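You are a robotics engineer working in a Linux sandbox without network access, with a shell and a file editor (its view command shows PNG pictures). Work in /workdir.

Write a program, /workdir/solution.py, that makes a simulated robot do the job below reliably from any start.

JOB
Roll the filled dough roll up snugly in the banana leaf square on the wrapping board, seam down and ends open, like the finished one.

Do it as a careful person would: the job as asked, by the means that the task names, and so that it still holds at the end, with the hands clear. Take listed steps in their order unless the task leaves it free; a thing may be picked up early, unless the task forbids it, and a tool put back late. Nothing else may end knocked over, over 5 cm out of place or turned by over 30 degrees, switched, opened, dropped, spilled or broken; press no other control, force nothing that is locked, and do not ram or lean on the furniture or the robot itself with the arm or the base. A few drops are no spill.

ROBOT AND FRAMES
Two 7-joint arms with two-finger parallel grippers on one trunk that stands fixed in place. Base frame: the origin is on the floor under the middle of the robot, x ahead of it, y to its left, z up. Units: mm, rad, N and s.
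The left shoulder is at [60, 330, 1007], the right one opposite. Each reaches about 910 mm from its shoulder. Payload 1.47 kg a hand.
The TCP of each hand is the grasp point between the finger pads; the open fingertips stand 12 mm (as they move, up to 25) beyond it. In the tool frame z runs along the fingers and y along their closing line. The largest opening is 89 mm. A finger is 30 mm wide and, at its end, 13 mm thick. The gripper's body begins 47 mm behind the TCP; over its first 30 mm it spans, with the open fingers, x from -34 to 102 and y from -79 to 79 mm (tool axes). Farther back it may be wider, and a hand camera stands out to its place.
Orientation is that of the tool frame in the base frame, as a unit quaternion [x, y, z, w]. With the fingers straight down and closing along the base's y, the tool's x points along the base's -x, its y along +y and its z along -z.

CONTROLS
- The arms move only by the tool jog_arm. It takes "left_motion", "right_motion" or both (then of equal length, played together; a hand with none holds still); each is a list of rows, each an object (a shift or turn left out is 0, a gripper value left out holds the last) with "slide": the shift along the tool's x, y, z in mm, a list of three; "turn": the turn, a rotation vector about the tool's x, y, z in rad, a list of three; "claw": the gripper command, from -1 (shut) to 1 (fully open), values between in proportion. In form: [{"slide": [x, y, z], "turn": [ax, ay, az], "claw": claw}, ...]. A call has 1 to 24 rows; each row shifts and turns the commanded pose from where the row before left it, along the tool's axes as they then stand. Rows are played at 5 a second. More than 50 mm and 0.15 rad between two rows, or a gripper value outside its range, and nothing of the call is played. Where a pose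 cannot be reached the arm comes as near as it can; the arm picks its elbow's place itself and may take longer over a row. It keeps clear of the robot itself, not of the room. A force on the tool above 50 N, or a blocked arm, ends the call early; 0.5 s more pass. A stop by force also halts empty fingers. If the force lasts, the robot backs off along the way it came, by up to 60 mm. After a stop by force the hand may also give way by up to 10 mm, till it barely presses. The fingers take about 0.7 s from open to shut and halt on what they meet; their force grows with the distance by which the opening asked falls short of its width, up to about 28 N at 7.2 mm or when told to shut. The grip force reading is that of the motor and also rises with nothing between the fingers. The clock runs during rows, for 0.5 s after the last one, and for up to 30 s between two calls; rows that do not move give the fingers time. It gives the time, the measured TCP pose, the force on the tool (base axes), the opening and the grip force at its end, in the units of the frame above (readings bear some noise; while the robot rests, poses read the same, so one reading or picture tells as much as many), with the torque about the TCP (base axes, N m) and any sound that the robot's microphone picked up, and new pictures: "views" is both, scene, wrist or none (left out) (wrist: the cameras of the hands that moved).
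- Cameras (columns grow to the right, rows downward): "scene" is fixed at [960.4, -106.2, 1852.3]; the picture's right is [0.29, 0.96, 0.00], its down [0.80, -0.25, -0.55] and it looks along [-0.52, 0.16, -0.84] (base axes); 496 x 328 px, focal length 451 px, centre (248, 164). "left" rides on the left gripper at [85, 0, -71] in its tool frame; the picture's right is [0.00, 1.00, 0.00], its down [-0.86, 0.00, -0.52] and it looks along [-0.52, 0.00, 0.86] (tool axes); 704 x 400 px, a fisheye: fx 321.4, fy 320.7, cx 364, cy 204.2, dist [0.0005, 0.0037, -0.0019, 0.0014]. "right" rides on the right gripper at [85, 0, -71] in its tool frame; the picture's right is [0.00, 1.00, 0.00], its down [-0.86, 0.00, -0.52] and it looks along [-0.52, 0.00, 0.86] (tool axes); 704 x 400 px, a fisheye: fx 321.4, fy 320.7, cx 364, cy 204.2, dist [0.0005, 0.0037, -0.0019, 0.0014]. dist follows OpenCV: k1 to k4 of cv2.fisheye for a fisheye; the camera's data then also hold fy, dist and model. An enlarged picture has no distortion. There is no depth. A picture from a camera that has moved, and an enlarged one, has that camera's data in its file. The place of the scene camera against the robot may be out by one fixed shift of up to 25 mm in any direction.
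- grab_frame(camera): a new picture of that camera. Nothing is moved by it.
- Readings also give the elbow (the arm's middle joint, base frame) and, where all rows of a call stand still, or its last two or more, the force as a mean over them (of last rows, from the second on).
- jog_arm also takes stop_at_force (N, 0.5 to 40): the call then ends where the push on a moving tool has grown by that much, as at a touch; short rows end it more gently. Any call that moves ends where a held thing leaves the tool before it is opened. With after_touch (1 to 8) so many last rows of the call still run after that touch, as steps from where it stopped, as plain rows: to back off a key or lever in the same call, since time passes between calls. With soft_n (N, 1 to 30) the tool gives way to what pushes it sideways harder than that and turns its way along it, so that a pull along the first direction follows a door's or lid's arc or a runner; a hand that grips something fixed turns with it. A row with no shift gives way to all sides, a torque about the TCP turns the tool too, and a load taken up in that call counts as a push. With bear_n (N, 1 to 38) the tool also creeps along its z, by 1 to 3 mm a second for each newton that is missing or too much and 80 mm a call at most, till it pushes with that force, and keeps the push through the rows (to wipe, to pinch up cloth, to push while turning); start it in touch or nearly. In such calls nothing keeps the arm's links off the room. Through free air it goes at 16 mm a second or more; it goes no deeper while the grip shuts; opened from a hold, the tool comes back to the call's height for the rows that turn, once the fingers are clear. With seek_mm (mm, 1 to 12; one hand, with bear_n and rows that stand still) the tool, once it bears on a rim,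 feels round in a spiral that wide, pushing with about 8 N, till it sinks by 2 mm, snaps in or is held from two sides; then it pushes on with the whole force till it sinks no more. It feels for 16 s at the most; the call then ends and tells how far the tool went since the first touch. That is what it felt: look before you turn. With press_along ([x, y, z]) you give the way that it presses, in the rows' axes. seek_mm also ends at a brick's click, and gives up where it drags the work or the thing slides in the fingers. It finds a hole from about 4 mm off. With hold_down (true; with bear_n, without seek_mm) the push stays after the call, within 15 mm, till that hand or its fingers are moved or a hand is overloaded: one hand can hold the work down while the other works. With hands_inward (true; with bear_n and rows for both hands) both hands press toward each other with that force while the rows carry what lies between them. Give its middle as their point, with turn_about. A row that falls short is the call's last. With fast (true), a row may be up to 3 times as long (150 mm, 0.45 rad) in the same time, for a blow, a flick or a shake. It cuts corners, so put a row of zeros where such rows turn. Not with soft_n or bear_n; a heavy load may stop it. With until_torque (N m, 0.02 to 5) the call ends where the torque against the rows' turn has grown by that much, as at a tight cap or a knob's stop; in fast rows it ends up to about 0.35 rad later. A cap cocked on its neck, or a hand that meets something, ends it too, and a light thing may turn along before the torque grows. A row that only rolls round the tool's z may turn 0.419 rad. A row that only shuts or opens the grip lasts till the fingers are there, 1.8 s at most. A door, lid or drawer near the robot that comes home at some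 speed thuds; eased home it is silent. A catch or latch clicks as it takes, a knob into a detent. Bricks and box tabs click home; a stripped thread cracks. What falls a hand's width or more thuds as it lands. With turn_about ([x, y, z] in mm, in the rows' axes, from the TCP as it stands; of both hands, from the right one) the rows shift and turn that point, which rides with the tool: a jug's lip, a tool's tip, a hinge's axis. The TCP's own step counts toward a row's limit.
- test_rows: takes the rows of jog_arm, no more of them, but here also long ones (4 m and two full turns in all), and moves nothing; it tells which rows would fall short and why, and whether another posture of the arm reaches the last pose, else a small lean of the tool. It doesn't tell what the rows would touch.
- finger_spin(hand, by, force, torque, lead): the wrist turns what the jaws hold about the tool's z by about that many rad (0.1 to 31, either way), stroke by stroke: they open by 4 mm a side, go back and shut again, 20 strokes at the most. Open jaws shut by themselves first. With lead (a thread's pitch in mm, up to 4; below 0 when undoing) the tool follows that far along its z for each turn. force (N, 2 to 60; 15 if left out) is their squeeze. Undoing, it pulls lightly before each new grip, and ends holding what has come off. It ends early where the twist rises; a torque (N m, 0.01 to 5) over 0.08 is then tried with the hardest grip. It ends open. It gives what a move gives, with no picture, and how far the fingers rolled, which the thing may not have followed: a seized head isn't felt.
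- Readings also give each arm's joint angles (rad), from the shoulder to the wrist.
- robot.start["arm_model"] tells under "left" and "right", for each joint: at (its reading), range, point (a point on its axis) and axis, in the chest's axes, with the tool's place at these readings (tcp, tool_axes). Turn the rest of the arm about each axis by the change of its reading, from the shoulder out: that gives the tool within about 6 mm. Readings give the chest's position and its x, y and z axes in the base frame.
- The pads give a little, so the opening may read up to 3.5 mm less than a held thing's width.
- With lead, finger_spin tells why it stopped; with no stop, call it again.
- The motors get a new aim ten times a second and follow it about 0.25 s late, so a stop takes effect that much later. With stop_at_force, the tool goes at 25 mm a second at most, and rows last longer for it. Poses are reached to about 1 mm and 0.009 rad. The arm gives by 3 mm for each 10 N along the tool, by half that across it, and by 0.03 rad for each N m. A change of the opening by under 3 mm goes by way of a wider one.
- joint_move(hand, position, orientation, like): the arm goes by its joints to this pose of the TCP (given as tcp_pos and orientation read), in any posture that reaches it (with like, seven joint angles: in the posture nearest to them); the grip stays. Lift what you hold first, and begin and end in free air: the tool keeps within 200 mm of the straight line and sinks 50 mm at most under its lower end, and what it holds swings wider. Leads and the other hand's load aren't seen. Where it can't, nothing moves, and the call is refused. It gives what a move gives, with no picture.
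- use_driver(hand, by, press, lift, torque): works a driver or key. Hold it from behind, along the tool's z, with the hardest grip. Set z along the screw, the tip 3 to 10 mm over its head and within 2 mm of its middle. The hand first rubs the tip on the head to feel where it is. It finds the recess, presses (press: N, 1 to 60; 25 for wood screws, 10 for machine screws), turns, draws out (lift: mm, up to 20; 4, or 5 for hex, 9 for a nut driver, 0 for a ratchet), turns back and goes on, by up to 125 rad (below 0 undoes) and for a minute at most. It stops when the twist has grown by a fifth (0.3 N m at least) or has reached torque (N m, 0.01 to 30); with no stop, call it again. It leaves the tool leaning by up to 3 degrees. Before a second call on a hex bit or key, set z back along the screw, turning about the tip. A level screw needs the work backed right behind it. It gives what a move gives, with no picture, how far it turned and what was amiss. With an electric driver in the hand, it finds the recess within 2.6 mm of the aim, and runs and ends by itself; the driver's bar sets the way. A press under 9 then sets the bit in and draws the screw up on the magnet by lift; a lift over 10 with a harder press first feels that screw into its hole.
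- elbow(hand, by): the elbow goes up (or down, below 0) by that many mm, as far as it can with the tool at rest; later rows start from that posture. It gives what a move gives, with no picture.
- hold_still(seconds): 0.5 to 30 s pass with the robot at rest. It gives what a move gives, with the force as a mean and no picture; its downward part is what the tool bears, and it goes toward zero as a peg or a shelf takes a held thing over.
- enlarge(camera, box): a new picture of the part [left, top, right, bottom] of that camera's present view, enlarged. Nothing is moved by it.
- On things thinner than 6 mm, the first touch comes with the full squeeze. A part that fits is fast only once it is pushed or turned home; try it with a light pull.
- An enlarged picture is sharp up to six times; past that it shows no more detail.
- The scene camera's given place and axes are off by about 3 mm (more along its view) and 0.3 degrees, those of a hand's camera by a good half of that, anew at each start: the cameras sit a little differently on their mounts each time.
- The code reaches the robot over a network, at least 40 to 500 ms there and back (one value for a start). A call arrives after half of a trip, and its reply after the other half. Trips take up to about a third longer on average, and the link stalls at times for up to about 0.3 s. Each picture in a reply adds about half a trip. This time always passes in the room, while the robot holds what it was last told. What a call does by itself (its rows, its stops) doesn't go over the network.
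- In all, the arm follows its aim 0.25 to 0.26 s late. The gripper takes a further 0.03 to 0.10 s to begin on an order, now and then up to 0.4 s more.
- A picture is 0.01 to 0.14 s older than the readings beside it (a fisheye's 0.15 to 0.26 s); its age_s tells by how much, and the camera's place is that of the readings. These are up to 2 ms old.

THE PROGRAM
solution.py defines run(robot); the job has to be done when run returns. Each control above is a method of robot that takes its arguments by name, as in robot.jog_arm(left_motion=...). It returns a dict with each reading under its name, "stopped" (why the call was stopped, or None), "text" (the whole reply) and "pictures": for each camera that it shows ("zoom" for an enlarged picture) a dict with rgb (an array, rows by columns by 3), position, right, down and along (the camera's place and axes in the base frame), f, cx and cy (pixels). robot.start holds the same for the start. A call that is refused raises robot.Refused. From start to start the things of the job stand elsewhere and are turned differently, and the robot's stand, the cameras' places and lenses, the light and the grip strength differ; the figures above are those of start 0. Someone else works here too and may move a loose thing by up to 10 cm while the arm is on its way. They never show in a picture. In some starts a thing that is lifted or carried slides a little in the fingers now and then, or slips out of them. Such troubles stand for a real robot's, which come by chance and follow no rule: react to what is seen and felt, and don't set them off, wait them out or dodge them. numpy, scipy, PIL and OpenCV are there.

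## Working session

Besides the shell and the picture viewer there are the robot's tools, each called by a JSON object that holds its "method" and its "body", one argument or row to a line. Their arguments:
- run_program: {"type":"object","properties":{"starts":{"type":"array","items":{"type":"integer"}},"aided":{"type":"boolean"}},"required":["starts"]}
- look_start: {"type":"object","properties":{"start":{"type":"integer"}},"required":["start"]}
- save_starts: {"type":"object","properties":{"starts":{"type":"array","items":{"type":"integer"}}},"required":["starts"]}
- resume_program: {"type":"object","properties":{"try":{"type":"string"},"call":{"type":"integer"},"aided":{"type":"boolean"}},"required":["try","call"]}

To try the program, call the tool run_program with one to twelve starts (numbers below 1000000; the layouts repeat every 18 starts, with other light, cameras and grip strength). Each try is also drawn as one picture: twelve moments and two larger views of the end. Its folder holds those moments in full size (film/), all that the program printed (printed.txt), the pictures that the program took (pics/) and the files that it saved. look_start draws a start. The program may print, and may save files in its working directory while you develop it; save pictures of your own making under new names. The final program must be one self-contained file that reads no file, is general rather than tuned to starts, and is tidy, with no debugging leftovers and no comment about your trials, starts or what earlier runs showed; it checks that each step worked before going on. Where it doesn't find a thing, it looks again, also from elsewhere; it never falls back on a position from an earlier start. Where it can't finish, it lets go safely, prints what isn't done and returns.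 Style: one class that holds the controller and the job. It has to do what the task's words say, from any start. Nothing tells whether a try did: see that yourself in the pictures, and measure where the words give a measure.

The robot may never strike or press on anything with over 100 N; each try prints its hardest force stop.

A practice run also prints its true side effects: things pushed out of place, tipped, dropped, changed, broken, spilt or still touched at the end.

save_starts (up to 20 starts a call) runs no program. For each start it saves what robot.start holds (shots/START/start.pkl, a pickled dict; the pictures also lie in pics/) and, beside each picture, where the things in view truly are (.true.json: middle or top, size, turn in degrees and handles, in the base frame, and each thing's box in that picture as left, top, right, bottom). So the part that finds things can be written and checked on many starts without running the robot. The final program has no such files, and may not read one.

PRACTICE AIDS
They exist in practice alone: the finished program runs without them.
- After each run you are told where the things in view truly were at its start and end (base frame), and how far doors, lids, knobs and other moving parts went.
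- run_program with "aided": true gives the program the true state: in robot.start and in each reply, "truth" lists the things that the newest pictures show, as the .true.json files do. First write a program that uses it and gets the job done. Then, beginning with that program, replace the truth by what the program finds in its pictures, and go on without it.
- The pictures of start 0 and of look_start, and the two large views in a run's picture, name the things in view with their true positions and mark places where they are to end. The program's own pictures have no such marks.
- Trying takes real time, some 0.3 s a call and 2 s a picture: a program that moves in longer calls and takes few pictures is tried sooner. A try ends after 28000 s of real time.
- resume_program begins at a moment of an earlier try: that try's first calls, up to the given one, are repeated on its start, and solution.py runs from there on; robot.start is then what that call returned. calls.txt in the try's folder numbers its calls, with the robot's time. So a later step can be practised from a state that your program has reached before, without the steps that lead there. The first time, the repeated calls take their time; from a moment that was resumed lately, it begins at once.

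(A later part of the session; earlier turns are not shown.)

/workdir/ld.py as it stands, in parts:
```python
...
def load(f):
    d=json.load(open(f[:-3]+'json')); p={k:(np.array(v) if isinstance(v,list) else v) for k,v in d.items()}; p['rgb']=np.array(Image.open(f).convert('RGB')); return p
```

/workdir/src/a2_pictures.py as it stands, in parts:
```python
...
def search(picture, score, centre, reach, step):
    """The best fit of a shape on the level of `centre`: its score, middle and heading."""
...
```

```bash
cd /workdir; cat src/c_vision.py; cat src/x_dev.py src/x_var.py src/x_exp.py src/x_res.py; cat sq.py pp.py
```

```text
    # ------------------------------------------------------------------ looking

    def picture(self):
        picture = self.robot.grab_frame(camera="right")["pictures"]["right"]
        return dict(picture, rgb=(picture["rgb"] * self.gains).astype("f4"),
                    position=picture["position"] + self.pose("right")[1] @ self.camera_error)

    def look_from(self, tips, spin, width=89):
        """A picture from that place, or from as near to it as the arm gets."""
        stopped = self.move("right", self.upright(np.array(tips, float), spin, width), wait=2)
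        if stopped not in (None, OUT_OF_REACH):
            raise Setback("the right hand was stopped: %s" % stopped)
        return self.picture()

    def wide_views(self):
        """Pictures of the whole counter: from where the hand is, then from other places."""
        here = self.pose("right")[0]
        yield self.look_from(at_height(here, max(here[2], 1050)), self.spin)
        for place in LOOKOUTS:
            yield self.look_from(place, self.spin)

    def find_leaf(self):
        """Finds the leaf roughly, and the dough too if the same picture shows it."""
        for picture in self.wide_views():
            score, centre, angle = search(picture, leaf_score, AHEAD, 450, 4)
            if score > 0.45:
                away = centre - RIGHT_SHOULDER
                if self.yaw is None:
                    self.yaw = nearest(angle, np.arctan2(away[1], away[0]))
                angle = nearest(angle, self.yaw)
                self.leaf = (centre - LEAF_SIZE[0] / 2 * heading(angle), angle)
                self.see_dough(picture, AHEAD, 520)
                return
        raise Setback("the leaf is not to be seen")

    def leaf_middle(self):
        edge, angle = self.leaf
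        return edge + LEAF_SIZE[0] / 2 * heading(angle)

    def see_leaf(self, picture):
        """Measures the leaf near its last place; tells whether it is there."""
        score, centre, angle = search(picture, leaf_score, self.leaf_middle(), 150, 3)
        if score < 0.4:
            return False
        centre, angle, size = fit_edges(picture, greenness, centre, nearest(angle, self.yaw),
                                        LEAF_SIZE, 10)
        self.leaf = (centre - (size[0] / 2 + LEAF_RIM) * heading(angle), angle)
        return True

    def see_board(self, picture):
        score, centre, angle = search(picture, board_score, self.leaf_middle(), 150, 4)
        if score < 0.2:
            return False
        centre, self.yaw, _ = fit_edges(picture, warmth, centre, nearest(angle, self.yaw),
                                        BOARD_SIZE, 10)
        self.origin = centre - BOARD_SIZE[0] / 2 * heading(self.yaw)
        return True

    def level_under(self, picture, centre, angle):
        """The height of what the dough lies on: the board, the saucer or the counter."""
        if self.origin is not None:
            u, v, _ = self.local(centre)
            if 0 < u < BOARD_SIZE[0] and abs(v) < BOARD_SIZE[1] / 2:
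                return BOARD_Z
        beside = grid(centre, angle, [-19, 19], np.arange(-15, 16))
        return SAUCER_Z if is_blue(colours_at(picture, beside)).mean() > 0.55 else COUNTER_Z

    def see_dough(self, picture, around, reach):
        """The dough's middle and the heading across it, or None if it isn't within reach."""
        score, centre, angle = search(picture, dough_score, at_height(around, BOARD_Z), reach,
                                      2 if reach < 200 else 3)
        if score < 0.6:
            return None
        ray = centre - picture["position"]
        height = self.level_under(picture, centre, angle) + DOUGH_MIDDLE
        centre = centre + ray * (height - centre[2]) / ray[2]
        self.dough, angle, _ = fit_edges(picture, whiteness, centre, angle, DOUGH_SIZE, 6)
        return self.dough, angle

    def survey(self):
        """Measures board and leaf from above; gives the dough's pose if it lies near them."""
        self.turned, self.aside = False, 0.0
        for _ in range(5):
            above = self.leaf_middle() - 15 * heading(self.yaw) + UP * 100
            picture = self.look_from(above, self.yaw)
            before = self.leaf_middle()
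            if not (self.see_leaf(picture) and self.see_board(picture)):
                self.find_leaf()
            elif np.linalg.norm(self.leaf_middle() - before) < 25:
                return self.see_dough(picture, self.leaf_middle(), 130)
        raise Setback("the leaf and the board are not to be seen")

    def calibrate(self):
        """Sees the leaf from two opposite sides; the camera is off by half the difference."""
        for _ in range(3):
            above = self.leaf_middle() + UP * 100
            sightings = [self.leaf_middle() for spin in (self.yaw - np.pi, self.yaw)
                         if self.see_leaf(self.look_from(above, spin))]
            if len(sightings) == 2 and np.linalg.norm(sightings[0] - sightings[1]) < 10:
                self.camera_error = self.pose("right")[1].T @ (sightings[0] - sightings[1]) / 2
                return

    def locate_dough(self):
        """Two close looks that agree give the dough's middle, a spin for it and a picture."""
        views = self.wide_views()
        while True:
            if self.dough is not None:
                above = at_height(self.dough, BOARD_Z + 70)
                seen = self.see_dough(self.look_from(above, self.spin, 70), above, 130)
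                if seen:
                    above = at_height(self.dough, BOARD_Z + 70)
                    picture = self.look_from(above, self.easy_spin(seen[1]), 70)
                    seen = self.see_dough(picture, above, 20)
                if seen:
                    return seen[0], nearest(seen[1], self.spin), picture
            self.dough = None
            picture = next(views, None)
            if picture is None:
                raise Setback("the dough is not to be seen")
            self.see_dough(picture, AHEAD, 520)

    def dough_on_leaf(self, u):
        """The u of the dough, which lies open near the given u, the long flap overhanging."""
        picture = self.picture()
        centre, angle, size = fit_edges(picture, greenness, self.point(30 - OVERHANG, 0, 0),
                                        self.yaw, (60, LEAF_SIZE[1]), 10)
        edge_u = self.local(centre)[0] - size[0] / 2 - LEAF_RIM
        if abs(angle - self.yaw) > np.radians(8) or abs(edge_u + OVERHANG) > 10:
            raise Setback("the leaf has not turned with the dough")
        centre, _, size = fit_edges(picture, bareness, self.point(u, 0, DOUGH_MIDDLE), self.yaw,
                                    DOUGH_SIZE, 9)
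        if not 20 < size[0] < 32:
            raise Setback("the dough does not lie where it was put down")
        return self.local(centre)[0]

    def leaf_share(self, picture, us, vs, z):
        """How much of a level patch of the board's frame shows leaf."""
        colours = colours_at(picture, grid(self.point(0, 0, z), self.yaw, np.arange(*us),
                                           np.arange(*vs)))
        return (is_green(colours) & is_shown(colours)).sum() / max(is_shown(colours).sum(), 1)

    def see_roll(self):
        """The u of the near and of the far side of the rolled leaf, where it is widest."""
        us = np.arange(-40.0, BOARD_SIZE[0])
        points = grid(self.point(0, 0, 12), self.yaw, us, np.arange(-40.0, 41.0))
        green = ndimage.binary_opening(is_green(colours_at(self.picture(), points)),
                                       np.ones((3, 3)))
        if not green.any(0).all():
            raise Setback("the roll does not lie where it was put down")
        return us[green.any(1)][[0, -1]]



import pickle, sys
from PIL import Image
class Dev(LeafRoller):
    k=0; side=False; T={}
    def picture(self,hand='right'):
        r=self.robot.grab_frame(camera=hand); self.T={t['name']:t for t in r.get('truth') or []}
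        p=dict(r['pictures'][hand])
        if hand=='right': p['position']=p['position']+self.pose(hand)[1]@self.camera_error; p['rgb']=np.clip(p['rgb']*self.gains,0,255).astype('u1')
        tag=self.tag or sys._getframe(1).f_code.co_name
        tag={'fold_short_flap':'overh','draw_tight':'let','roll_long_flap':'down'}.get(tag,tag)
        if tag=='look_from': tag=sys._getframe(2).f_code.co_name.strip('<>')
        pickle.dump(dict(pic=p,truth=self.T,origin=self.origin,yaw=self.yaw,tcp=self.pose('right'),c=self.c),open('k%02d_%s.pkl'%(self.k,tag),'wb')); self.k+=1; self.tag=None
        return p
    tag=None; c=None
    def holding(self):
        h=super().holding()
        if not h and sys._getframe(1).f_code.co_name!='let_go': print('   hold?',h,self.last['right_grip_width'],self.last['right_gripper_force'],str(self.last['stopped'])[:60],'t',self.last['clock'])
        return h
    def play(self,hand,path,**k):
        r=super().play(hand,path,**k)
        if r and 'stop_at_force' not in k: print('   STOP t%d'%self.last['clock'],r[:70],sys._getframe(2).f_code.co_name,sys._getframe(3).f_code.co_name)
        if r=='out of reach': print('   REACH',hand,(self.pose(hand)[0]-path[-1][0]).round(),self.last[hand+'_joint angles'],sys._getframe(2).f_code.co_name,self.last['text'][:400])
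        return r
    def state(self):
        t=self.T.get('banana leaf square'); d=self.T.get('filled dough roll'); s=''
        if t: s+=' '.join('(%.0f %.0f %.0f)'%tuple(p) for p in sorted([self.local(c) for c in t['corners']],key=lambda p:(p[1]>0,p[0])))+' top %d'%(t['top_z']-818)
        if d: s+=' D %s y%d t%d'%(self.local(d['centre']).round(1),np.degrees(wrap(np.radians(d['yaw']+90)-self.yaw,np.pi)).round(),d['tilt'])
        return s
    def note(self,tag,hand='right',quiet=False):
        self.tag=tag; self.picture(hand)
        if not quiet: print('%-6s t%3d'%(tag,self.last['clock']),self.state(),flush=True)
    def calibrate(self):
        super().calibrate(); print('cal',self.camera_error.round(1))
    def survey(self):
        r=super().survey(); b=self.T.get('wrapping board'); d=self.T.get('filled dough roll')
        if r:
            e,a=self.leaf; o=r[0]-e
            print('survey edge',self.local(e)[:2].round(1),'%.1f flap %.1f v %.1f skew %.1f'%(np.degrees(a-self.yaw),o@heading(a),o@heading(a+np.pi/2),np.degrees(wrap(r[1]-a,np.pi))),'err',(self.local(b['centre'])[0]-95).round(1) if b else '',(self.local(r[0])-self.local(d['centre']))[:2].round(1) if d else '')
        return r
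    def clear_of_rim(self,*a):
        r=super().clear_of_rim(*a)
        if r: print('nudged')
        return r
    def choose_hold(self,c,s,p):
        r=super().choose_hold(c,s,p)
        if r[2]>30 or np.linalg.norm(r[0]-c)>1: print('hold',(r[0]-c).round(),r[2])
        return r
    def grip_roll(self,c): super().grip_roll(c); print('   w',self.last['right_grip_width'],self.last['right_gripper_force']); self.note('grip')
    def fold_short_flap(self,c):
        self.c=c; r=super().fold_short_flap(c); print('overh t%d c %.1f'%(self.last['clock'],c),self.state()); return r
    def draw_tight(self,c):
        r=super().draw_tight(c); print('let',self.state()); return r
    def dough_on_leaf(self,c):
        r=super().dough_on_leaf(c)
        if sys._getframe(1).f_code.co_name=='reopen': print('reopen c %.1f'%r,self.state())
        return r
    def swing(self,hand,goals,posture):
        for i,g in enumerate(goals):
            try: return super().swing(hand,[g],posture)
            except Setback as e:
                if hand=='right': print('   refused',i,sys._getframe(1).f_code.co_name,e)
        raise Setback('no way '+hand)
    def roll_long_flap(self,c):
        r=super().roll_long_flap(c)
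        if globals().get('REFOLD') and not getattr(self,'rf',0): self.rf=1; return False
        return r
    def lower_left(self,u,v,z):
        if sys._getframe(1).f_code.co_name=='close_roll' and self.side: self.unwatch(); self.bring_left(u)
        super().lower_left(u,v,z)
    def see_roll(self):
        if not self.side and self.left_at_work: self.watch(); self.left_at_work=False
        r=super().see_roll(); print('roll t%d %d..%d'%(self.last['clock'],*r),self.state())
        if self.side: self.snap('roll',r.mean()+3)
        return r
    def unwatch(self):
        p,R=self.pose('left'); self.go('left',[(p+UP*110,R,0)]); self.side=False; self.swing("left", [(LEFT_REST, self.rest_axes, 0)], self.rest_posture)
    def bring_left(self,u):
        if self.side: self.unwatch()
        super().bring_left(u)
    def watch(self):
        R=tool_axes(self.direction(0,-np.cos(.6),-np.sin(.6)),self.direction(1,0,0)); p=self.point(60,290,30)-R@np.array([85,0,-71.])
        try:
            self.swing('left',[(p+UP*100,R,0)],(0.134,-0.492,0.185,2.883,-1.185,-0.487,-2.215)); self.go('left',[(p,R,89)],step=25,wait=3); self.side=True
            self.eye=self.robot.grab_frame(camera='left')['pictures']['left']
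        except Exception as e: print('no side view',e)
    def snap(self,tag,u=85,z=22,rad=55):
        cam=self.eye; d=self.point(u,0,z)-cam['position']; x,y,zz=d@cam['right'],d@cam['down'],d@cam['along']; r=np.hypot(x,y)+1e-9; t=np.arctan2(r,zz)
        px,py=cam['cx']+cam['f']*t*x/r,cam['cy']+cam['f']*t*y/r; R=rad*cam['f']/np.linalg.norm(d)
        pic=self.robot.enlarge(camera='left',box=[int(px-R),int(py-.7*R),int(px+R),int(py+.7*R)])['pictures']['zoom']
        Image.fromarray(np.ascontiguousarray(pic['rgb'][::-1,::-1])).save('s%02d_%s.png'%(self.k,tag))
STARTS={0: [399.4, 233.8, 1108.1], 1: [400.5, 231.6, 1058.7], 2: [380.4, 92.9, 1138.3], 3: [369.1, 131.0, 1133.1], 4: [345.4, 184.3, 1109.8], 5: [370.3, 126.8, 1095.7], 6: [361.0, 151.5, 1101.9], 7: [428.5, 174.2, 1067.5], 8: [362.5, 148.1, 1140.3], 9: [446.1, 123.9, 1044.5], 10: [381.2, 90.5, 1134.7], 11: [434.0, 160.7, 1054.6], 12: [495.8, 269.7, 1041.8], 13: [381.4, 88.7, 1091.1], 14: [400.2, 232.7, 1100.0], 15: [457.8, 68.3, 1135.2], 16: [411.8, 211.2, 1043.3], 17: [332.7, 206.5, 1148.4]}
def run(robot):
    n=min(STARTS,key=lambda k:np.linalg.norm(np.array(STARTS[k])-robot.start['left_tcp_pos'])); n=n if np.linalg.norm(np.array(STARTS[n])-robot.start['left_tcp_pos'])<2 else -1; globals().update(VARIANTS.get(n,VARIANTS[-1])); print('variant',VARIANTS.get(n,VARIANTS[-1]))
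    Dev(robot).work()
VARIANTS={1:dict(REFOLD=1),10:dict(REFOLD=1),-1:{}}
class Dev(Dev):
    log=None
    def survey(self): return LeafRoller.survey(self)
    def play(self,hand,path,step=40.,turn=.14,wait=1,**k):
        n=len(self.rows(hand,path,step,turn))+wait; t=self.last['clock']
        r=super().play(hand,path,step=step,turn=turn,wait=wait,**k)
        if self.log is not None and hand=='right':
            self.log.append('%s'%self.local(self.origin+np.array(self.last['left_ft_force'])).round().astype(int))
            if self.last['clock']-t>n*.2+4: print('   slow %.1f'%(self.last['clock']-t),n,[l for l in self.last['text'].split('\n') if not l.startswith(('left_','right_','chest','clock'))])
        if r and k.get('stop_at_force')==1.5: print('   touch',self.local(self.pose(hand)[0]-UP*tip_reach(GRIP)).round())
        return r
    def grip_roll(self,c):
        self.log=[]; super().grip_roll(c); print('   LF',''.join(self.log[2:]).replace('  ',' ')); self.log=None
    def carry_roll(self,places,step):
        super().carry_roll(places,step)
        if places[-1][0]==-48:
            self.tag='hang'; self.picture(); print('hang',self.state())
    def dough_on_leaf(self,u):
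        r=super().dough_on_leaf(u); t=self.T.get('banana leaf square')
        if t: P=sorted([self.local(c) for c in t['corners']],key=lambda p:p[0]); print('long %.1f'%(r-(P[0][0]+P[1][0])/2),'dv %.0f'%((P[0][1]+P[1][1])/2))
        return r
def run(robot):
    d=Dev(robot); p,R=d.pose('right'); d.yaw=np.arctan2(-R[1,1],-R[0,1]); d.origin=at_height(p-56*heading(d.yaw),818.); d.turned=True; d.spin=d.yaw-np.pi
    d.rest_axes=np.diag([-1.,1,-1]); d.rest_posture=d.last['left_joint angles']; d.leaf=(d.point(-20,0,0),d.yaw)
    d.note('start'); d.c=c=d.local(d.T['filled dough roll']['centre'])[0]-.5
    try: d.resume(c)
    except Setback as e: print('SETBACK',e); d.note('fail')
import pickle,glob,sys,numpy as np
from PIL import Image,ImageDraw
rs=sum([sorted(glob.glob('runs/'+p)) for p in sys.argv[1].split(',')],[]); tags=sys.argv[2].split(',') if len(sys.argv)>2 else None
fs=[f for r in rs for f in sorted(glob.glob(r+'/k*.pkl')) if not tags or any(f.split('/')[-1][4:].startswith(t) for t in tags)]
per=int(sys.argv[3]) if len(sys.argv)>3 else 4; W=1880//per; H=W*3//4; N=Image.new('RGB',(W*per,H*-(-len(fs)//per)))
for i,f in enumerate(fs):
    d=pickle.load(open(f,'rb')); im=d['pic']['rgb']; im=im[:,100:630] if 'left' in f else im[40:400,150:630]
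    m=Image.fromarray(np.clip(255*(im/255*1.2)**.8,0,255).astype('u1')).resize((W,H),Image.LANCZOS); ImageDraw.Draw(m).text((3,3),f[5:],fill=(255,0,255)); N.paste(m,(i%per*W,i//per*H))
N.save('m.png')
import sys,glob
from PIL import Image,ImageDraw
# pp.py run first last : montage of the program's pictures
fs=[]
for a in sys.argv[1:]:
    r,_,rng=a.partition(':'); g=[f for f in sorted(glob.glob('runs/%s/pics/*.png'%r)) if 'scene' not in f and 'left' not in f]
    if rng: g=eval('g[%s]'%rng.replace('~',':')); g=g if isinstance(g,list) else [g]
    fs+=g
W,H=470,267; per=4; N=Image.new('RGB',(W*per,H*-(-len(fs)//per)))
for i,f in enumerate(fs):
    m=Image.open(f).convert('RGB').resize((W,H)); ImageDraw.Draw(m).text((3,3),f[5:].replace('/pics/',' '),fill=(255,0,255)); N.paste(m,(i%per*W,i//per*H))
N.save('m.png')
```

```bash
cd /workdir; ls runs | tail -30; ls runs/071_start48 runs/071_start48/pics runs/071_start48/film; grep -v REACH runs/071_start48/printed.txt | cut -c1-220 | tail -50
```

```text
063_start6
063_start9
064_start12
065_start36
065_start37
065_start38
065_start39
065_start40
065_start41
065_start42
065_start43
065_start44
065_start45
065_start46
065_start47
066_start41
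067_start45
070_start45
071_start1
071_start10
071_start38
071_start41
071_start44
071_start45
071_start48
071_start49
071_start50
071_start51
071_start52
071_start53
runs/071_start48:
calls.txt
film
film.png
k00_wide_views.pkl
k01_calibrate.pkl
k02_calibrate.pkl
k03_survey.pkl
k04_locate_dough.pkl
k05_locate_dough.pkl
k06_lay_dough.pkl
k07_survey.pkl
k08_survey.pkl
k09_survey.pkl
k10_locate_dough.pkl
k11_locate_dough.pkl
k12_lay_dough.pkl
k13_survey.pkl
k14_survey.pkl
k15_dough_on_leaf.pkl
k16_overh.pkl
k17_down.pkl
k18_let.pkl
k19_grip.pkl
k20_survey.pkl
k21_wide_views.pkl
k22_wide_views.pkl
k23_wide_views.pkl
k24_wide_views.pkl
k25_survey.pkl
k26_wide_views.pkl
k27_wide_views.pkl
k28_wide_views.pkl
k29_wide_views.pkl
pics
printed.txt
solution.py

runs/071_start48/film:
00_0s.png
01_25s.png
02_53s.png
03_72s.png
04_92s.png
05_113s.png
06_144s.png
07_174s.png
08_210s.png
09_249s.png
10_311s.png
11_352s.png

runs/071_start48/pics:
000_left.json
000_left.png
000_right.json
000_right.png
000_scene.json
000_scene.png
003_right.json
003_right.png
009_right.json
009_right.png
013_right.json
013_right.png
015_right.json
015_right.png
018_right.json
018_right.png
021_right.json
021_right.png
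032_right.json
032_right.png
040_right.json
040_right.png
051_right.json
051_right.png
062_right.json
062_right.png
064_right.json
064_right.png
067_right.json
067_right.png
076_right.json
076_right.png
083_right.json
083_right.png
094_right.json
094_right.png
117_right.json
117_right.png
134_right.json
134_right.png
152_right.json
152_right.png
154_right.json
154_right.png
170_right.json
170_right.png
180_right.json
180_right.png
182_right.json
182_right.png
184_right.json
184_right.png
187_right.json
187_right.png
189_right.json
189_right.png
196_right.json
196_right.png
198_right.json
198_right.png
200_right.json
200_right.png
202_right.json
202_right.png
204_right.json
204_right.png
variant {}
cal [-0.3 -0.3  0. ]
long 89.9 dv 0
overh t222 c 72.2 (-19 -57 -1) (87 -58 12) (-17 58 -1) (88 56 5) top 30 D [72.1 -1.7  9. ] y0 t2
let (48 -57 10) (105 -57 7) (47 57 7) (105 58 10) top 19 D [73.5 -1.7  9. ] y0 t3
   w 25.6 8.5
grip   t280 (58 -59 4) (111 -58 0) (55 55 11) (114 56 0) top 25 D [74.2 -3.9 10. ] y-2 t28
   LF [0 0 0][0 0 0][0 0 1][0 0 1]
   STOP t282 stopped in row 2 (right hand): the held thing left the tool; the comma move carry
   hold? False 21.9 0.0 stopped in row 2 (right hand): the held thing left the tool; t 282.6
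   hold? False 21.9 0.0 stopped in row 2 (right hand): the held thing left the tool; t 282.6
Beginning anew: the roll slipped from the fingers.
Beginning anew: the leaf is not to be seen.
The dough is not rolled up in the leaf: the leaf is not to be seen.
```

```bash
cd /workdir; python3 sq.py '071_start48,071_start49,071_start44' let,grip,hang,see_roll,survey 4 >/dev/null; python3 - <<'E'
import glob,pickle,numpy as np
from PIL import Image,ImageDraw
fs=['runs/071_start48/k18_let.pkl','runs/071_start48/k19_grip.pkl','runs/071_start48/k20_survey.pkl']
for r in ('49','44'):
    g=sorted(glob.glob('runs/071_start%s/k*.pkl'%r)); fs+=[f for f in g if any(t in f for t in ('grip','hang','see_roll'))]
per=4; W=1880//per; H=W*3//4; N=Image.new('RGB',(W*per,H*-(-len(fs)//per)))
for i,f in enumerate(fs):
    d=pickle.load(open(f,'rb')); im=d['pic']['rgb']; im=im[40:400,150:630]
    m=Image.fromarray(np.clip(255*(im/255*1.2)**.8,0,255).astype('u1')).resize((W,H),Image.LANCZOS); ImageDraw.Draw(m).text((3,3),f[5:],fill=(255,0,255)); N.paste(m,(i%per*W,i//per*H))
N.save('m.png')
E
for r in 38 41 44 45 48 49 50 51 52 53; do echo == $r; grep -E '^(long|overh|let|   w|grip|hang|roll)' runs/071_start$r/printed.txt | cut -c1-150; done
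```

```text
== 38
long 90.1 dv -5
overh t153 c 71.4 (-19 -62 -2) (86 -62 7) (-19 53 -2) (87 53 10) top 33 D [72.1 -3.2  9. ] y0 t6
let (50 -63 12) (108 -65 11) (49 52 15) (111 51 9) top 19 D [73.5 -3.2  9. ] y0 t3
   w 26.4 17.1
grip   t202 (60 -63 9) (111 -59 0) (51 50 4) (108 56 0) top 28 D [72.1 -4.6 10. ] y0 t9
hang (-60 -62 7) (-26 -59 -22) (-68 51 7) (-24 55 -18) top 26 D [-49.5  -5.1   7. ] y0 t10
roll t237 33..65 (35 -63 14) (65 -66 11) (30 51 10) (68 53 4) top 27 D [50.9 -6.1  9. ] y0 t2
roll t277 33..65 (35 -63 14) (65 -66 11) (30 51 10) (68 53 4) top 27 D [50.9 -6.1  9. ] y0 t2
== 41
long 89.7 dv 0
overh t251 c 71.3 (-20 -58 -1) (84 -59 6) (-17 58 -1) (87 56 5) top 32 D [71.5 -0.3  9. ] y-1 t4
let (48 -59 11) (106 -63 12) (52 56 17) (113 52 8) top 19 D [72.1 -1.1  9. ] y-1 t4
   w 26.2 17.5
grip   t304 (56 -58 6) (113 -54 0) (49 54 12) (108 61 0) top 23 D [72.9 -0.5  9. ] y-1 t9
hang (-63 -59 4) (-15 -54 -16) (-72 54 8) (-23 60 -16) top 23 D [-48.1  -0.9   8. ] y-1 t10
roll t344 32..67 (36 -58 6) (68 -59 9) (27 55 13) (68 61 5) top 24 D [51.5 -0.9  9. ] y0 t3
roll t387 32..67 (36 -58 6) (68 -59 9) (27 55 13) (68 61 5) top 24 D [51.5 -0.9  9. ] y0 t2
== 44
long 91.8 dv -4
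overh t154 c 72.0 (-19 -62 -1) (84 -60 7) (-21 53 -1) (86 56 9) top 33 D [71.2 -1.5  9. ] y1 t4
let (53 -61 15) (112 -62 7) (52 54 13) (115 53 3) top 20 D [72.2 -1.5  9. ] y1 t1
   w 26.2 13.3
grip   t211 (61 -61 9) (122 -53 16) (52 52 5) (111 58 0) top 21 D [72.2 -1.5  9. ] y0 t11
hang (-59 -62 7) (1 -53 1) (-69 52 3) (-19 57 -17) top 19 D [-48.   -2.6   7. ] y0 t11
roll t252 34..68 (35 -61 5) (71 -60 1) (30 53 6) (64 56 7) top 23 D [52.2 -1.8  9. ] y1 t3
roll t295 33..68 (35 -61 5) (71 -60 1) (30 53 6) (64 56 6) top 22 D [52.2 -1.8  9. ] y1 t3
== 45
long 96.9 dv 6
overh t168 c 73.1 (-28 -51 -4) (83 -60 11) (-19 64 -2) (90 55 6) top 30 D [72.5 -2.2  9. ] y-1 t3
let (46 -57 12) (108 -62 5) (58 57 15) (117 52 3) top 21 D [72.5 -2.2  9. ] y-1 t2
   w 27.2 16.2
grip   t226 (62 -59 9) (114 -53 0) (52 55 11) (109 62 0) top 27 D [73.9 -3.5 10. ] y2 t4
hang (-59 -59 7) (-14 -52 -18) (-71 55 7) (-27 63 -17) top 24 D [-48.5  -3.4   7. ] y2 t4
roll t266 33..67 (38 -59 10) (68 -60 9) (29 56 14) (66 62 5) top 25 D [52.7 -3.   9. ] y1 t7
roll t309 33..68 (38 -59 9) (68 -60 9) (29 56 14) (66 62 5) top 24 D [52.7 -3.   9. ] y1 t7
== 48
long 89.9 dv 0
overh t222 c 72.2 (-19 -57 -1) (87 -58 12) (-17 58 -1) (88 56 5) top 30 D [72.1 -1.7  9. ] y0 t2
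let (48 -57 10) (105 -57 7) (47 57 7) (105 58 10) top 19 D [73.5 -1.7  9. ] y0 t3
   w 25.6 8.5
grip   t280 (58 -59 4) (111 -58 0) (55 55 11) (114 56 0) top 25 D [74.2 -3.9 10. ] y-2 t28
== 49
long 89.3 dv -1
overh t162 c 71.9 (-19 -58 -1) (85 -60 6) (-16 56 -1) (87 54 6) top 34 D [72. -2.  9.] y0 t6
let (48 -60 11) (103 -58 10) (48 55 7) (103 57 11) top 21 D [72.8 -2.6  9. ] y1 t6
   w 26.3 15.3
grip   t221 (55 -59 14) (105 -57 0) (49 54 4) (107 57 5) top 26 D [68.4 -1.6  9. ] y0 t15
hang (-60 -60 22) (-13 -58 -1) (-67 54 11) (-14 57 -4) top 34 D [-48.1  -2.3  17. ] y1 t15
roll t259 32..69 (36 -62 8) (70 -61 7) (31 53 16) (67 56 11) top 26 D [50.9 -4.1  9. ] y0 t2
roll t302 32..69 (35 -61 7) (70 -61 6) (30 53 15) (67 56 11) top 25 D [49.5 -4.3  9. ] y0 t4
== 50
long 97.5 dv -5
overh t183 c 72.8 (-24 -63 -3) (86 -60 7) (-26 52 -4) (86 54 2) top 35 D [72.4 -3.5  9. ] y2 t6
let (50 -62 10) (115 -64 7) (51 52 18) (116 51 2) top 20 D [72.4 -3.5  9. ] y3 t4
   w 25.7 15.6
grip   t230 (62 -62 9) (123 -59 0) (55 54 9) (125 56 0) top 25 D [73.3 -5.5  9. ] y2 t16
hang (-60 -64 7) (-1 -59 -9) (-66 52 8) (-7 55 -18) top 24 D [-48.9  -7.5   8. ] y2 t17
roll t264 35..72 (38 -63 8) (70 -64 6) (34 52 12) (72 56 8) top 25 D [49.9 -6.2  9. ] y1 t6
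roll t304 35..72 (38 -63 8) (70 -64 6) (34 52 12) (72 56 8) top 25 D [49.9 -6.2  9. ] y1 t6
== 51
long 89.8 dv 1
overh t173 c 71.8 (-19 -57 -1) (85 -58 6) (-17 59 -1) (87 57 5) top 28 D [72.2  0.3  9. ] y0 t2
let (47 -58 10) (105 -61 6) (51 57 14) (110 54 7) top 19 D [72.9 -0.5  9. ] y0 t3
   w 26.8 11.0
grip   t225 (60 -56 9) (109 -57 0) (54 58 8) (116 56 0) top 25 D [73.6  0.2  9. ] y0 t0
hang (-61 -58 9) (-21 -57 -16) (-66 56 7) (-19 55 -18) top 25 D [-48.2  -0.8   8. ] y0 t0
roll t262 36..68 (37 -57 12) (68 -59 6) (33 57 14) (72 58 9) top 26 D [51.6 -0.8  9. ] y0 t0
roll t305 36..68 (37 -57 12) (68 -59 6) (33 57 13) (72 58 9) top 25 D [51.6 -0.8  9. ] y0 t2
== 52
long 96.5 dv -5
overh t137 c 74.2 (-22 -62 -2) (88 -62 6) (-23 53 -3) (90 54 10) top 32 D [74.1 -1.5  9. ] y1 t1
let (49 -62 8) (111 -71 9) (58 53 14) (123 43 0) top 21 D [74.8 -2.2  9. ] y1 t1
   w 27.0 9.2
grip   t189 (59 -62 4) (122 -59 0) (52 51 5) (117 55 0) top 24 D [74.1 -2.9  8. ] y-1 t5
hang (-62 -62 9) (-15 -58 -17) (-69 51 2) (-18 53 -17) top 24 D [-49.   -3.2   8. ] y-1 t6
roll t225 32..67 (37 -62 6) (68 -63 8) (30 52 7) (66 55 8) top 26 D [50.8 -3.1  9. ] y0 t4
roll t267 32..67 (37 -62 6) (68 -63 9) (30 52 7) (66 55 8) top 26 D [50.8 -3.1  9. ] y0 t3
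== 53
long 97.4 dv -2
overh t149 c 75.2 (-21 -59 -2) (89 -57 6) (-23 56 -2) (90 57 9) top 32 D [75.   1.5  9. ] y1 t1
let (52 -59 10) (116 -61 8) (52 57 16) (117 54 0) top 19 D [75.7  0.8  9. ] y1 t1
   w 26.4 10.2
grip   t201 (65 -59 7) (123 -53 0) (56 56 9) (117 63 0) top 25 D [75.7 -0.6  9. ] y0 t11
hang (-60 -59 14) (-19 -52 -26) (-67 56 8) (-20 62 -20) top 25 D [-48.   -0.6   9. ] y0 t11
roll t238 36..66 (40 -58 8) (66 -59 7) (32 57 12) (65 62 5) top 26 D [51.7  0.7  9. ] y0 t3
roll t279 35..66 (39 -57 14) (66 -59 7) (32 57 12) (65 62 6) top 26 D [51.7  0.7  9. ] y0 t2
```

View /workdir/m.png

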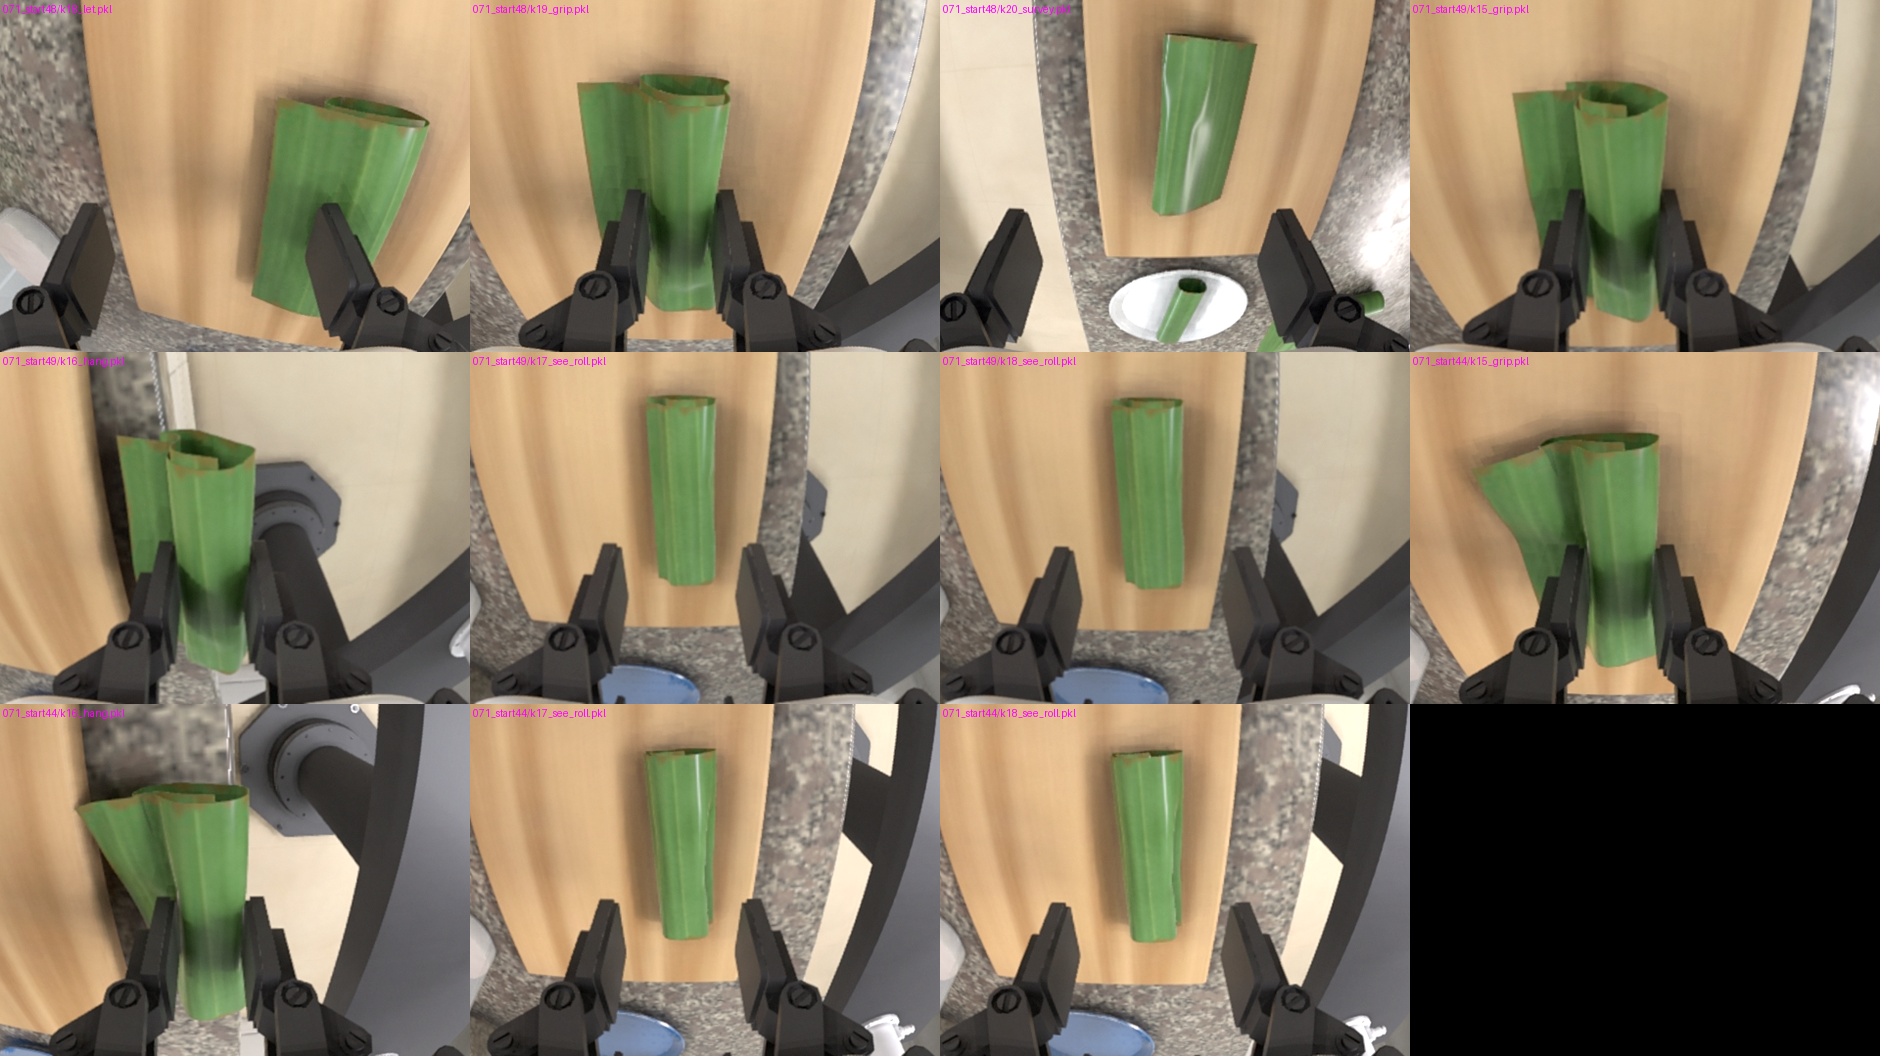

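```bash
cd /workdir; python3 sq.py '071_start1,071_start10' overh,down,let,dough_on 4; for r in 1 10; do echo == $r; grep -v REACH runs/071_start$r/printed.txt | cut -c1-170; done
```

```text
== 1
variant {'REFOLD': 1}
   refused 0 hover the right arm found no way
cal [-0.5 -2.3  0. ]
long 97.8 dv -1
overh t149 c 74.2 (-25 -58 -4) (85 -61 6) (-22 57 -3) (90 55 10) top 31 D [74.4 -3.2  9. ] y-1 t7
A flap has sprung back; folding both again.
long 24.7 dv -2
Beginning anew: the leaf has not turned with the dough.
   STOP t221 out of reach move look_from
left_tcp_pos: [330.1, 519.9, 1150.1]
left_orientation: [0.0, 1.0, 0.002, 0.001]
left_ft_force: [-1.3, 0.0, 0.4]
left_moment: [-0.01, -0.03, -0.03]
left_grip_width: 0.0
left_gripper_force: 14.1
left_joint angles: [1.061, -1.056, -0.742, 1.869, -0.731, 2.058, -2.902]
left_elbow: [-22.7, 552.2, 1182.9]
right_tcp_pos: [638.0, 1.5, 1030.2]
right_orientation: [0.352, 0.936, -0.001, 0.002]
r
   STOP t222 out of reach move look_from
left_tcp_pos: [330.1, 520.0, 1150.1]
left_orientation: [0.0, 1.0, 0.002, 0.001]
left_ft_force: [0.1, -0.3, -0.4]
left_moment: [-0.02, -0.01, 0.01]
left_grip_width: 0.0
left_gripper_force: 14.7
left_joint angles: [1.061, -1.054, -0.742, 1.869, -0.731, 2.058, -2.902]
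left_elbow: [-22.7, 552.2, 1182.9]
right_tcp_pos: [637.4, 1.1, 1031.8]
right_orientation: [0.352, 0.936, 0.0, 0.002]
righ
Beginning anew: the leaf and the board are not to be seen.
   STOP t299 out of reach move look_from
left_tcp_pos: [330.1, 520.1, 1150.1]
left_orientation: [0.0, 1.0, 0.002, 0.001]
left_ft_force: [-0.2, 0.5, -0.9]
left_moment: [0.01, 0.01, 0.01]
left_grip_width: 0.0
left_gripper_force: 14.2
left_joint angles: [1.061, -1.054, -0.742, 1.869, -0.731, 2.056, -2.902]
left_elbow: [-22.7, 552.2, 1182.9]
right_tcp_pos: [631.1, -1.4, 1046.7]
right_orientation: [0.352, 0.936, 0.002, 0.0]
right
   STOP t300 out of reach move look_from
left_tcp_pos: [330.1, 520.0, 1150.1]
left_orientation: [0.0, 1.0, 0.002, 0.001]
left_ft_force: [0.6, -0.2, -0.1]
left_moment: [0.03, 0.01, -0.03]
left_grip_width: 0.0
left_gripper_force: 14.6
left_joint angles: [1.061, -1.054, -0.742, 1.869, -0.731, 2.056, -2.902]
left_elbow: [-22.7, 552.2, 1182.9]
right_tcp_pos: [629.8, -1.5, 1048.3]
right_orientation: [0.353, 0.936, 0.001, 0.0]
righ
The dough is not rolled up in the leaf: the leaf and the board are not to be seen.
== 10
variant {'REFOLD': 1}
cal [-0.3  0.6 -0. ]
long 92.4 dv -1
overh t151 c 71.3 (-21 -58 -2) (84 -58 12) (-21 57 -2) (88 57 9) top 34 D [71.4 -1.4  9. ] y-1 t9
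A flap has sprung back; folding both again.
long 90.3 dv 0
long 89.6 dv 0
overh t212 c 70.9 (-20 -57 -7) (128 -59 8) (-18 58 -7) (128 56 10) top 10 D [71.4 -1.4  9. ] y-1 t9
A flap has sprung back; folding both again.
long 90.3 dv 0
long 89.0 dv 2
overh t250 c 70.3 (-20 -56 -7) (82 -59 6) (-16 59 -7) (88 57 11) top 40 D [71.4 -1.4  9. ] y-1 t10
A flap has sprung back; folding both again.
Beginning anew: the dough does not lie where it was put down.
Beginning anew: the leaf is not to be seen.
The dough is not rolled up in the leaf: the leaf is not to be seen.
```

View /workdir/m.png

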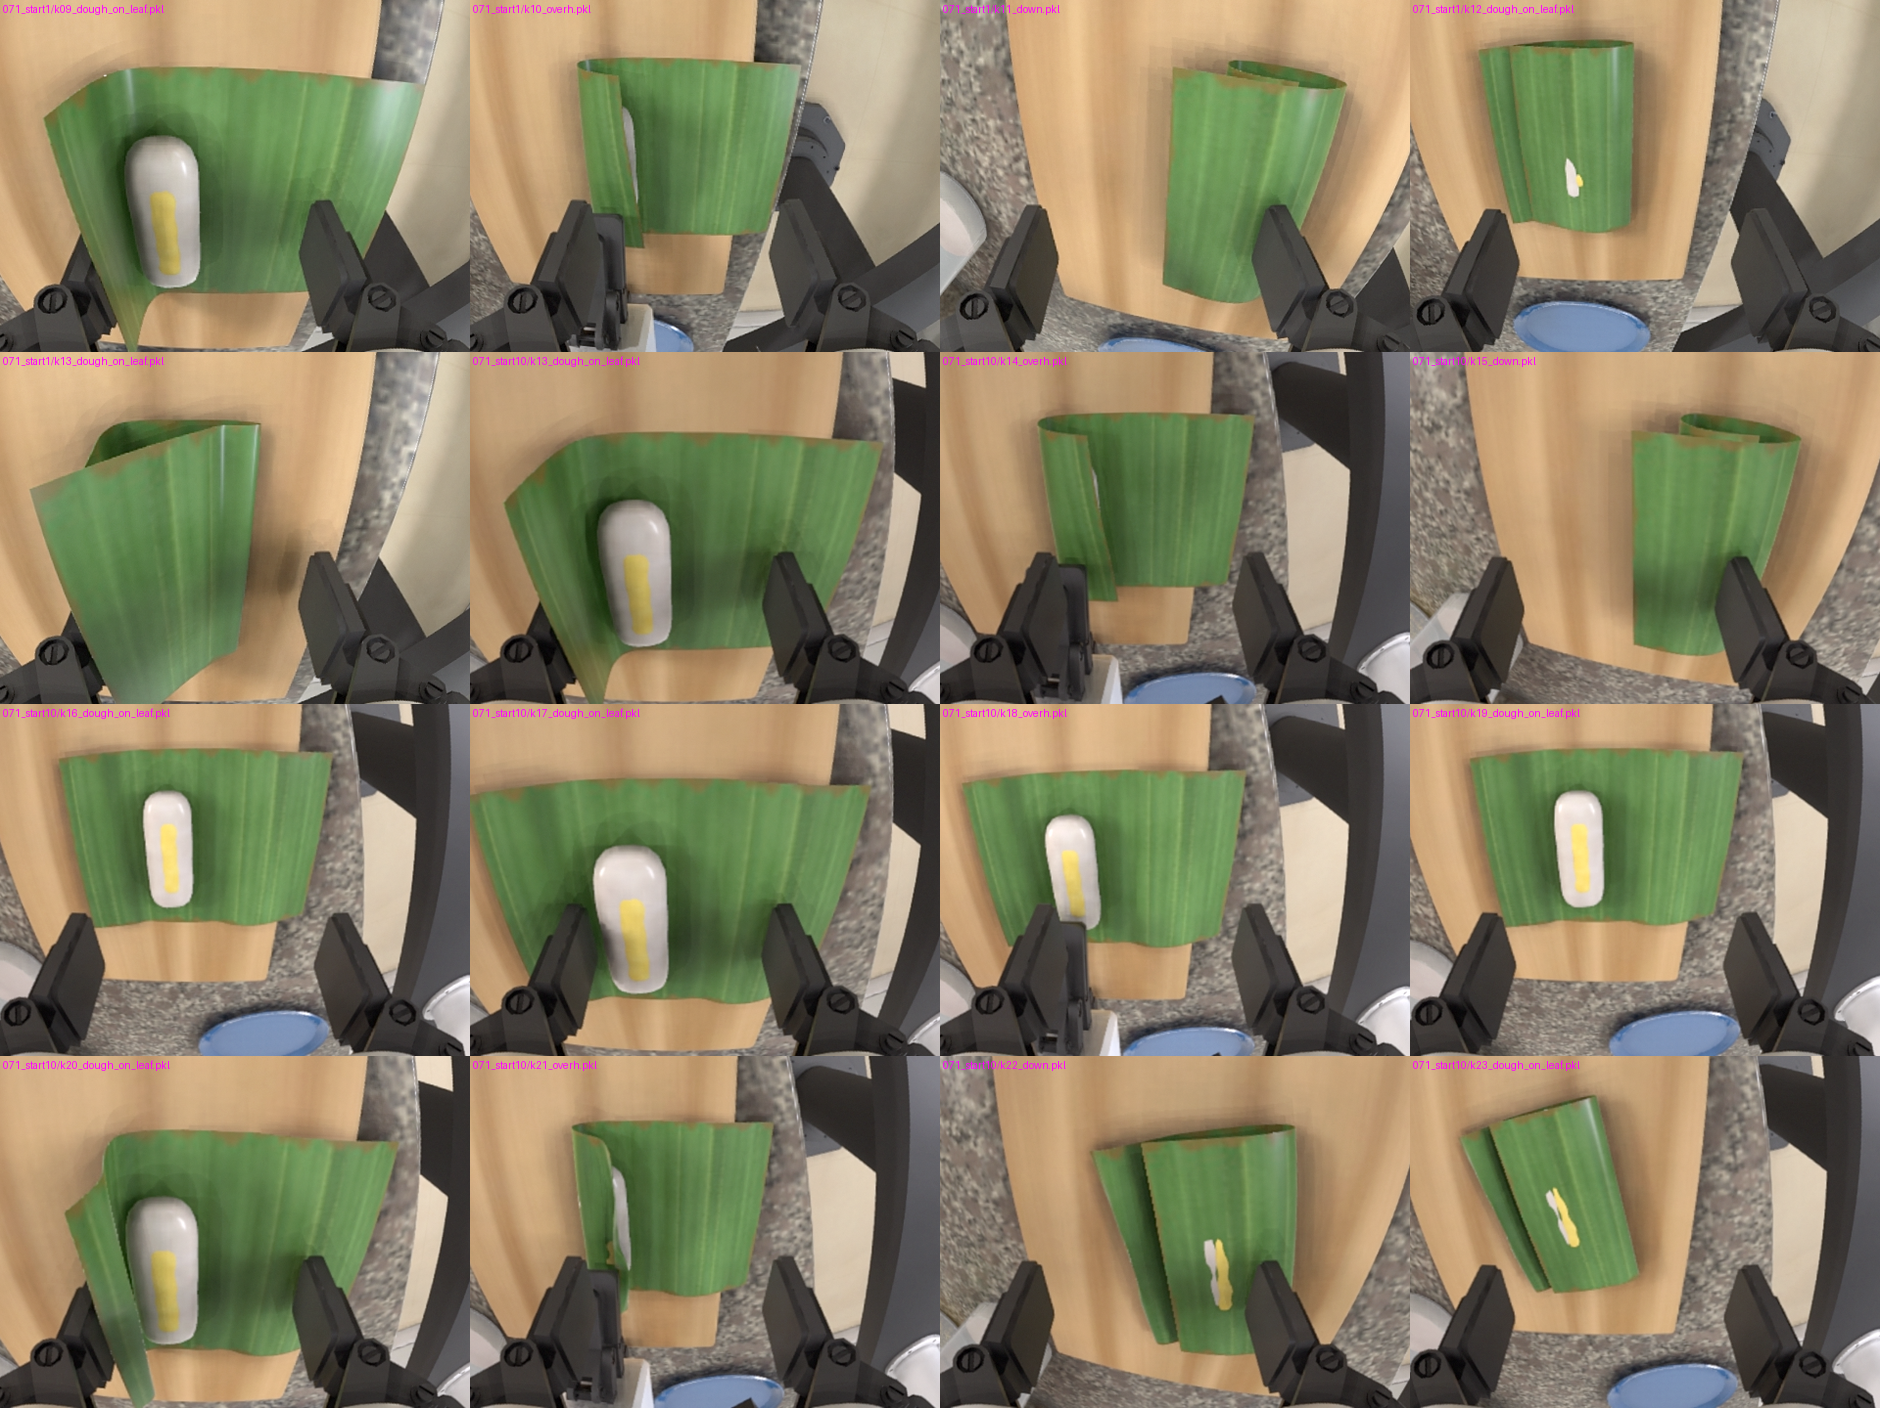

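```bash
cd /workdir; python3 - <<'E'
import glob,re
rows=[]
for f in sorted(glob.glob('runs/0[4-7]*/printed.txt')):
    L=open(f).read().split('\n')
    for i,l in enumerate(L):
        m=re.match(r'   w ([\d.]+) ([\d.]+)',l)
        if m and i+1<len(L) and L[i+1].startswith('grip'):
            t=re.search(r'D \[(.*)\] y(-?\d+) t(\d+)',L[i+1])
            slip=any('slipped' in x or 'hold? False' in x for x in L[i+2:i+6])
            if t: rows.append((float(m[1]),float(m[2]),int(t[3]),t[1].split()[2],slip,f.split('/')[1]))
rows.sort()
print(len(rows))
for r in rows:
    if r[0]<26.0 or r[4] or r[2]>17: print(r)
import numpy as np
a=np.array([r[:3] for r in rows]); 
for lo,hi in((0,25),(25,25.5),(25.5,26),(26,26.5),(26.5,27),(27,40)):
    s=(a[:,0]>=lo)&(a[:,0]<hi); print(lo,hi,s.sum(),a[s,2].mean().round(1) if s.any() else '',sum(r[4] for r,x in zip(rows,s) if x))
E
sed -n '150,172p' runs/071_start48/calls.txt | cut -c1-200
```

```text
24
(25.6, 8.5, 28, '10.', True, '071_start48')
(25.6, 15.0, 12, '9.', False, '063_start11')
(25.7, 15.6, 16, '9.', False, '071_start50')
(26.0, 7.0, 10, '9.', True, '063_start17')
(26.1, 12.0, 19, '10.', False, '063_start12')
(26.4, 13.8, 22, '9.', False, '063_start15')
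0 25 0  0
25 25.5 0  0
25.5 26 3 18.7 1
26 26.5 13 11.4 1
26.5 27 6 6.3 0
27 40 2 4.5 0
150 304.4 s grab_frame
151 307.2 s jog_arm
152 307.5 s grab_frame
153 310.9 s jog_arm
154 311.2 s grab_frame
155 315.6 s jog_arm
156 315.9 s grab_frame
157 318.4 s jog_arm
158 321.1 s jog_arm
159 323.8 s jog_arm
160 326.3 s joint_move
161 328.9 s jog_arm
162 329.3 s grab_frame
163 331.8 s jog_arm
164 332.2 s grab_frame
165 335.1 s jog_arm
166 335.4 s grab_frame
167 338.8 s jog_arm
168 339.2 s grab_frame
169 343.6 s jog_arm
170 343.9 s grab_frame
171 346.5 s jog_arm
172 349.1 s jog_arm
```

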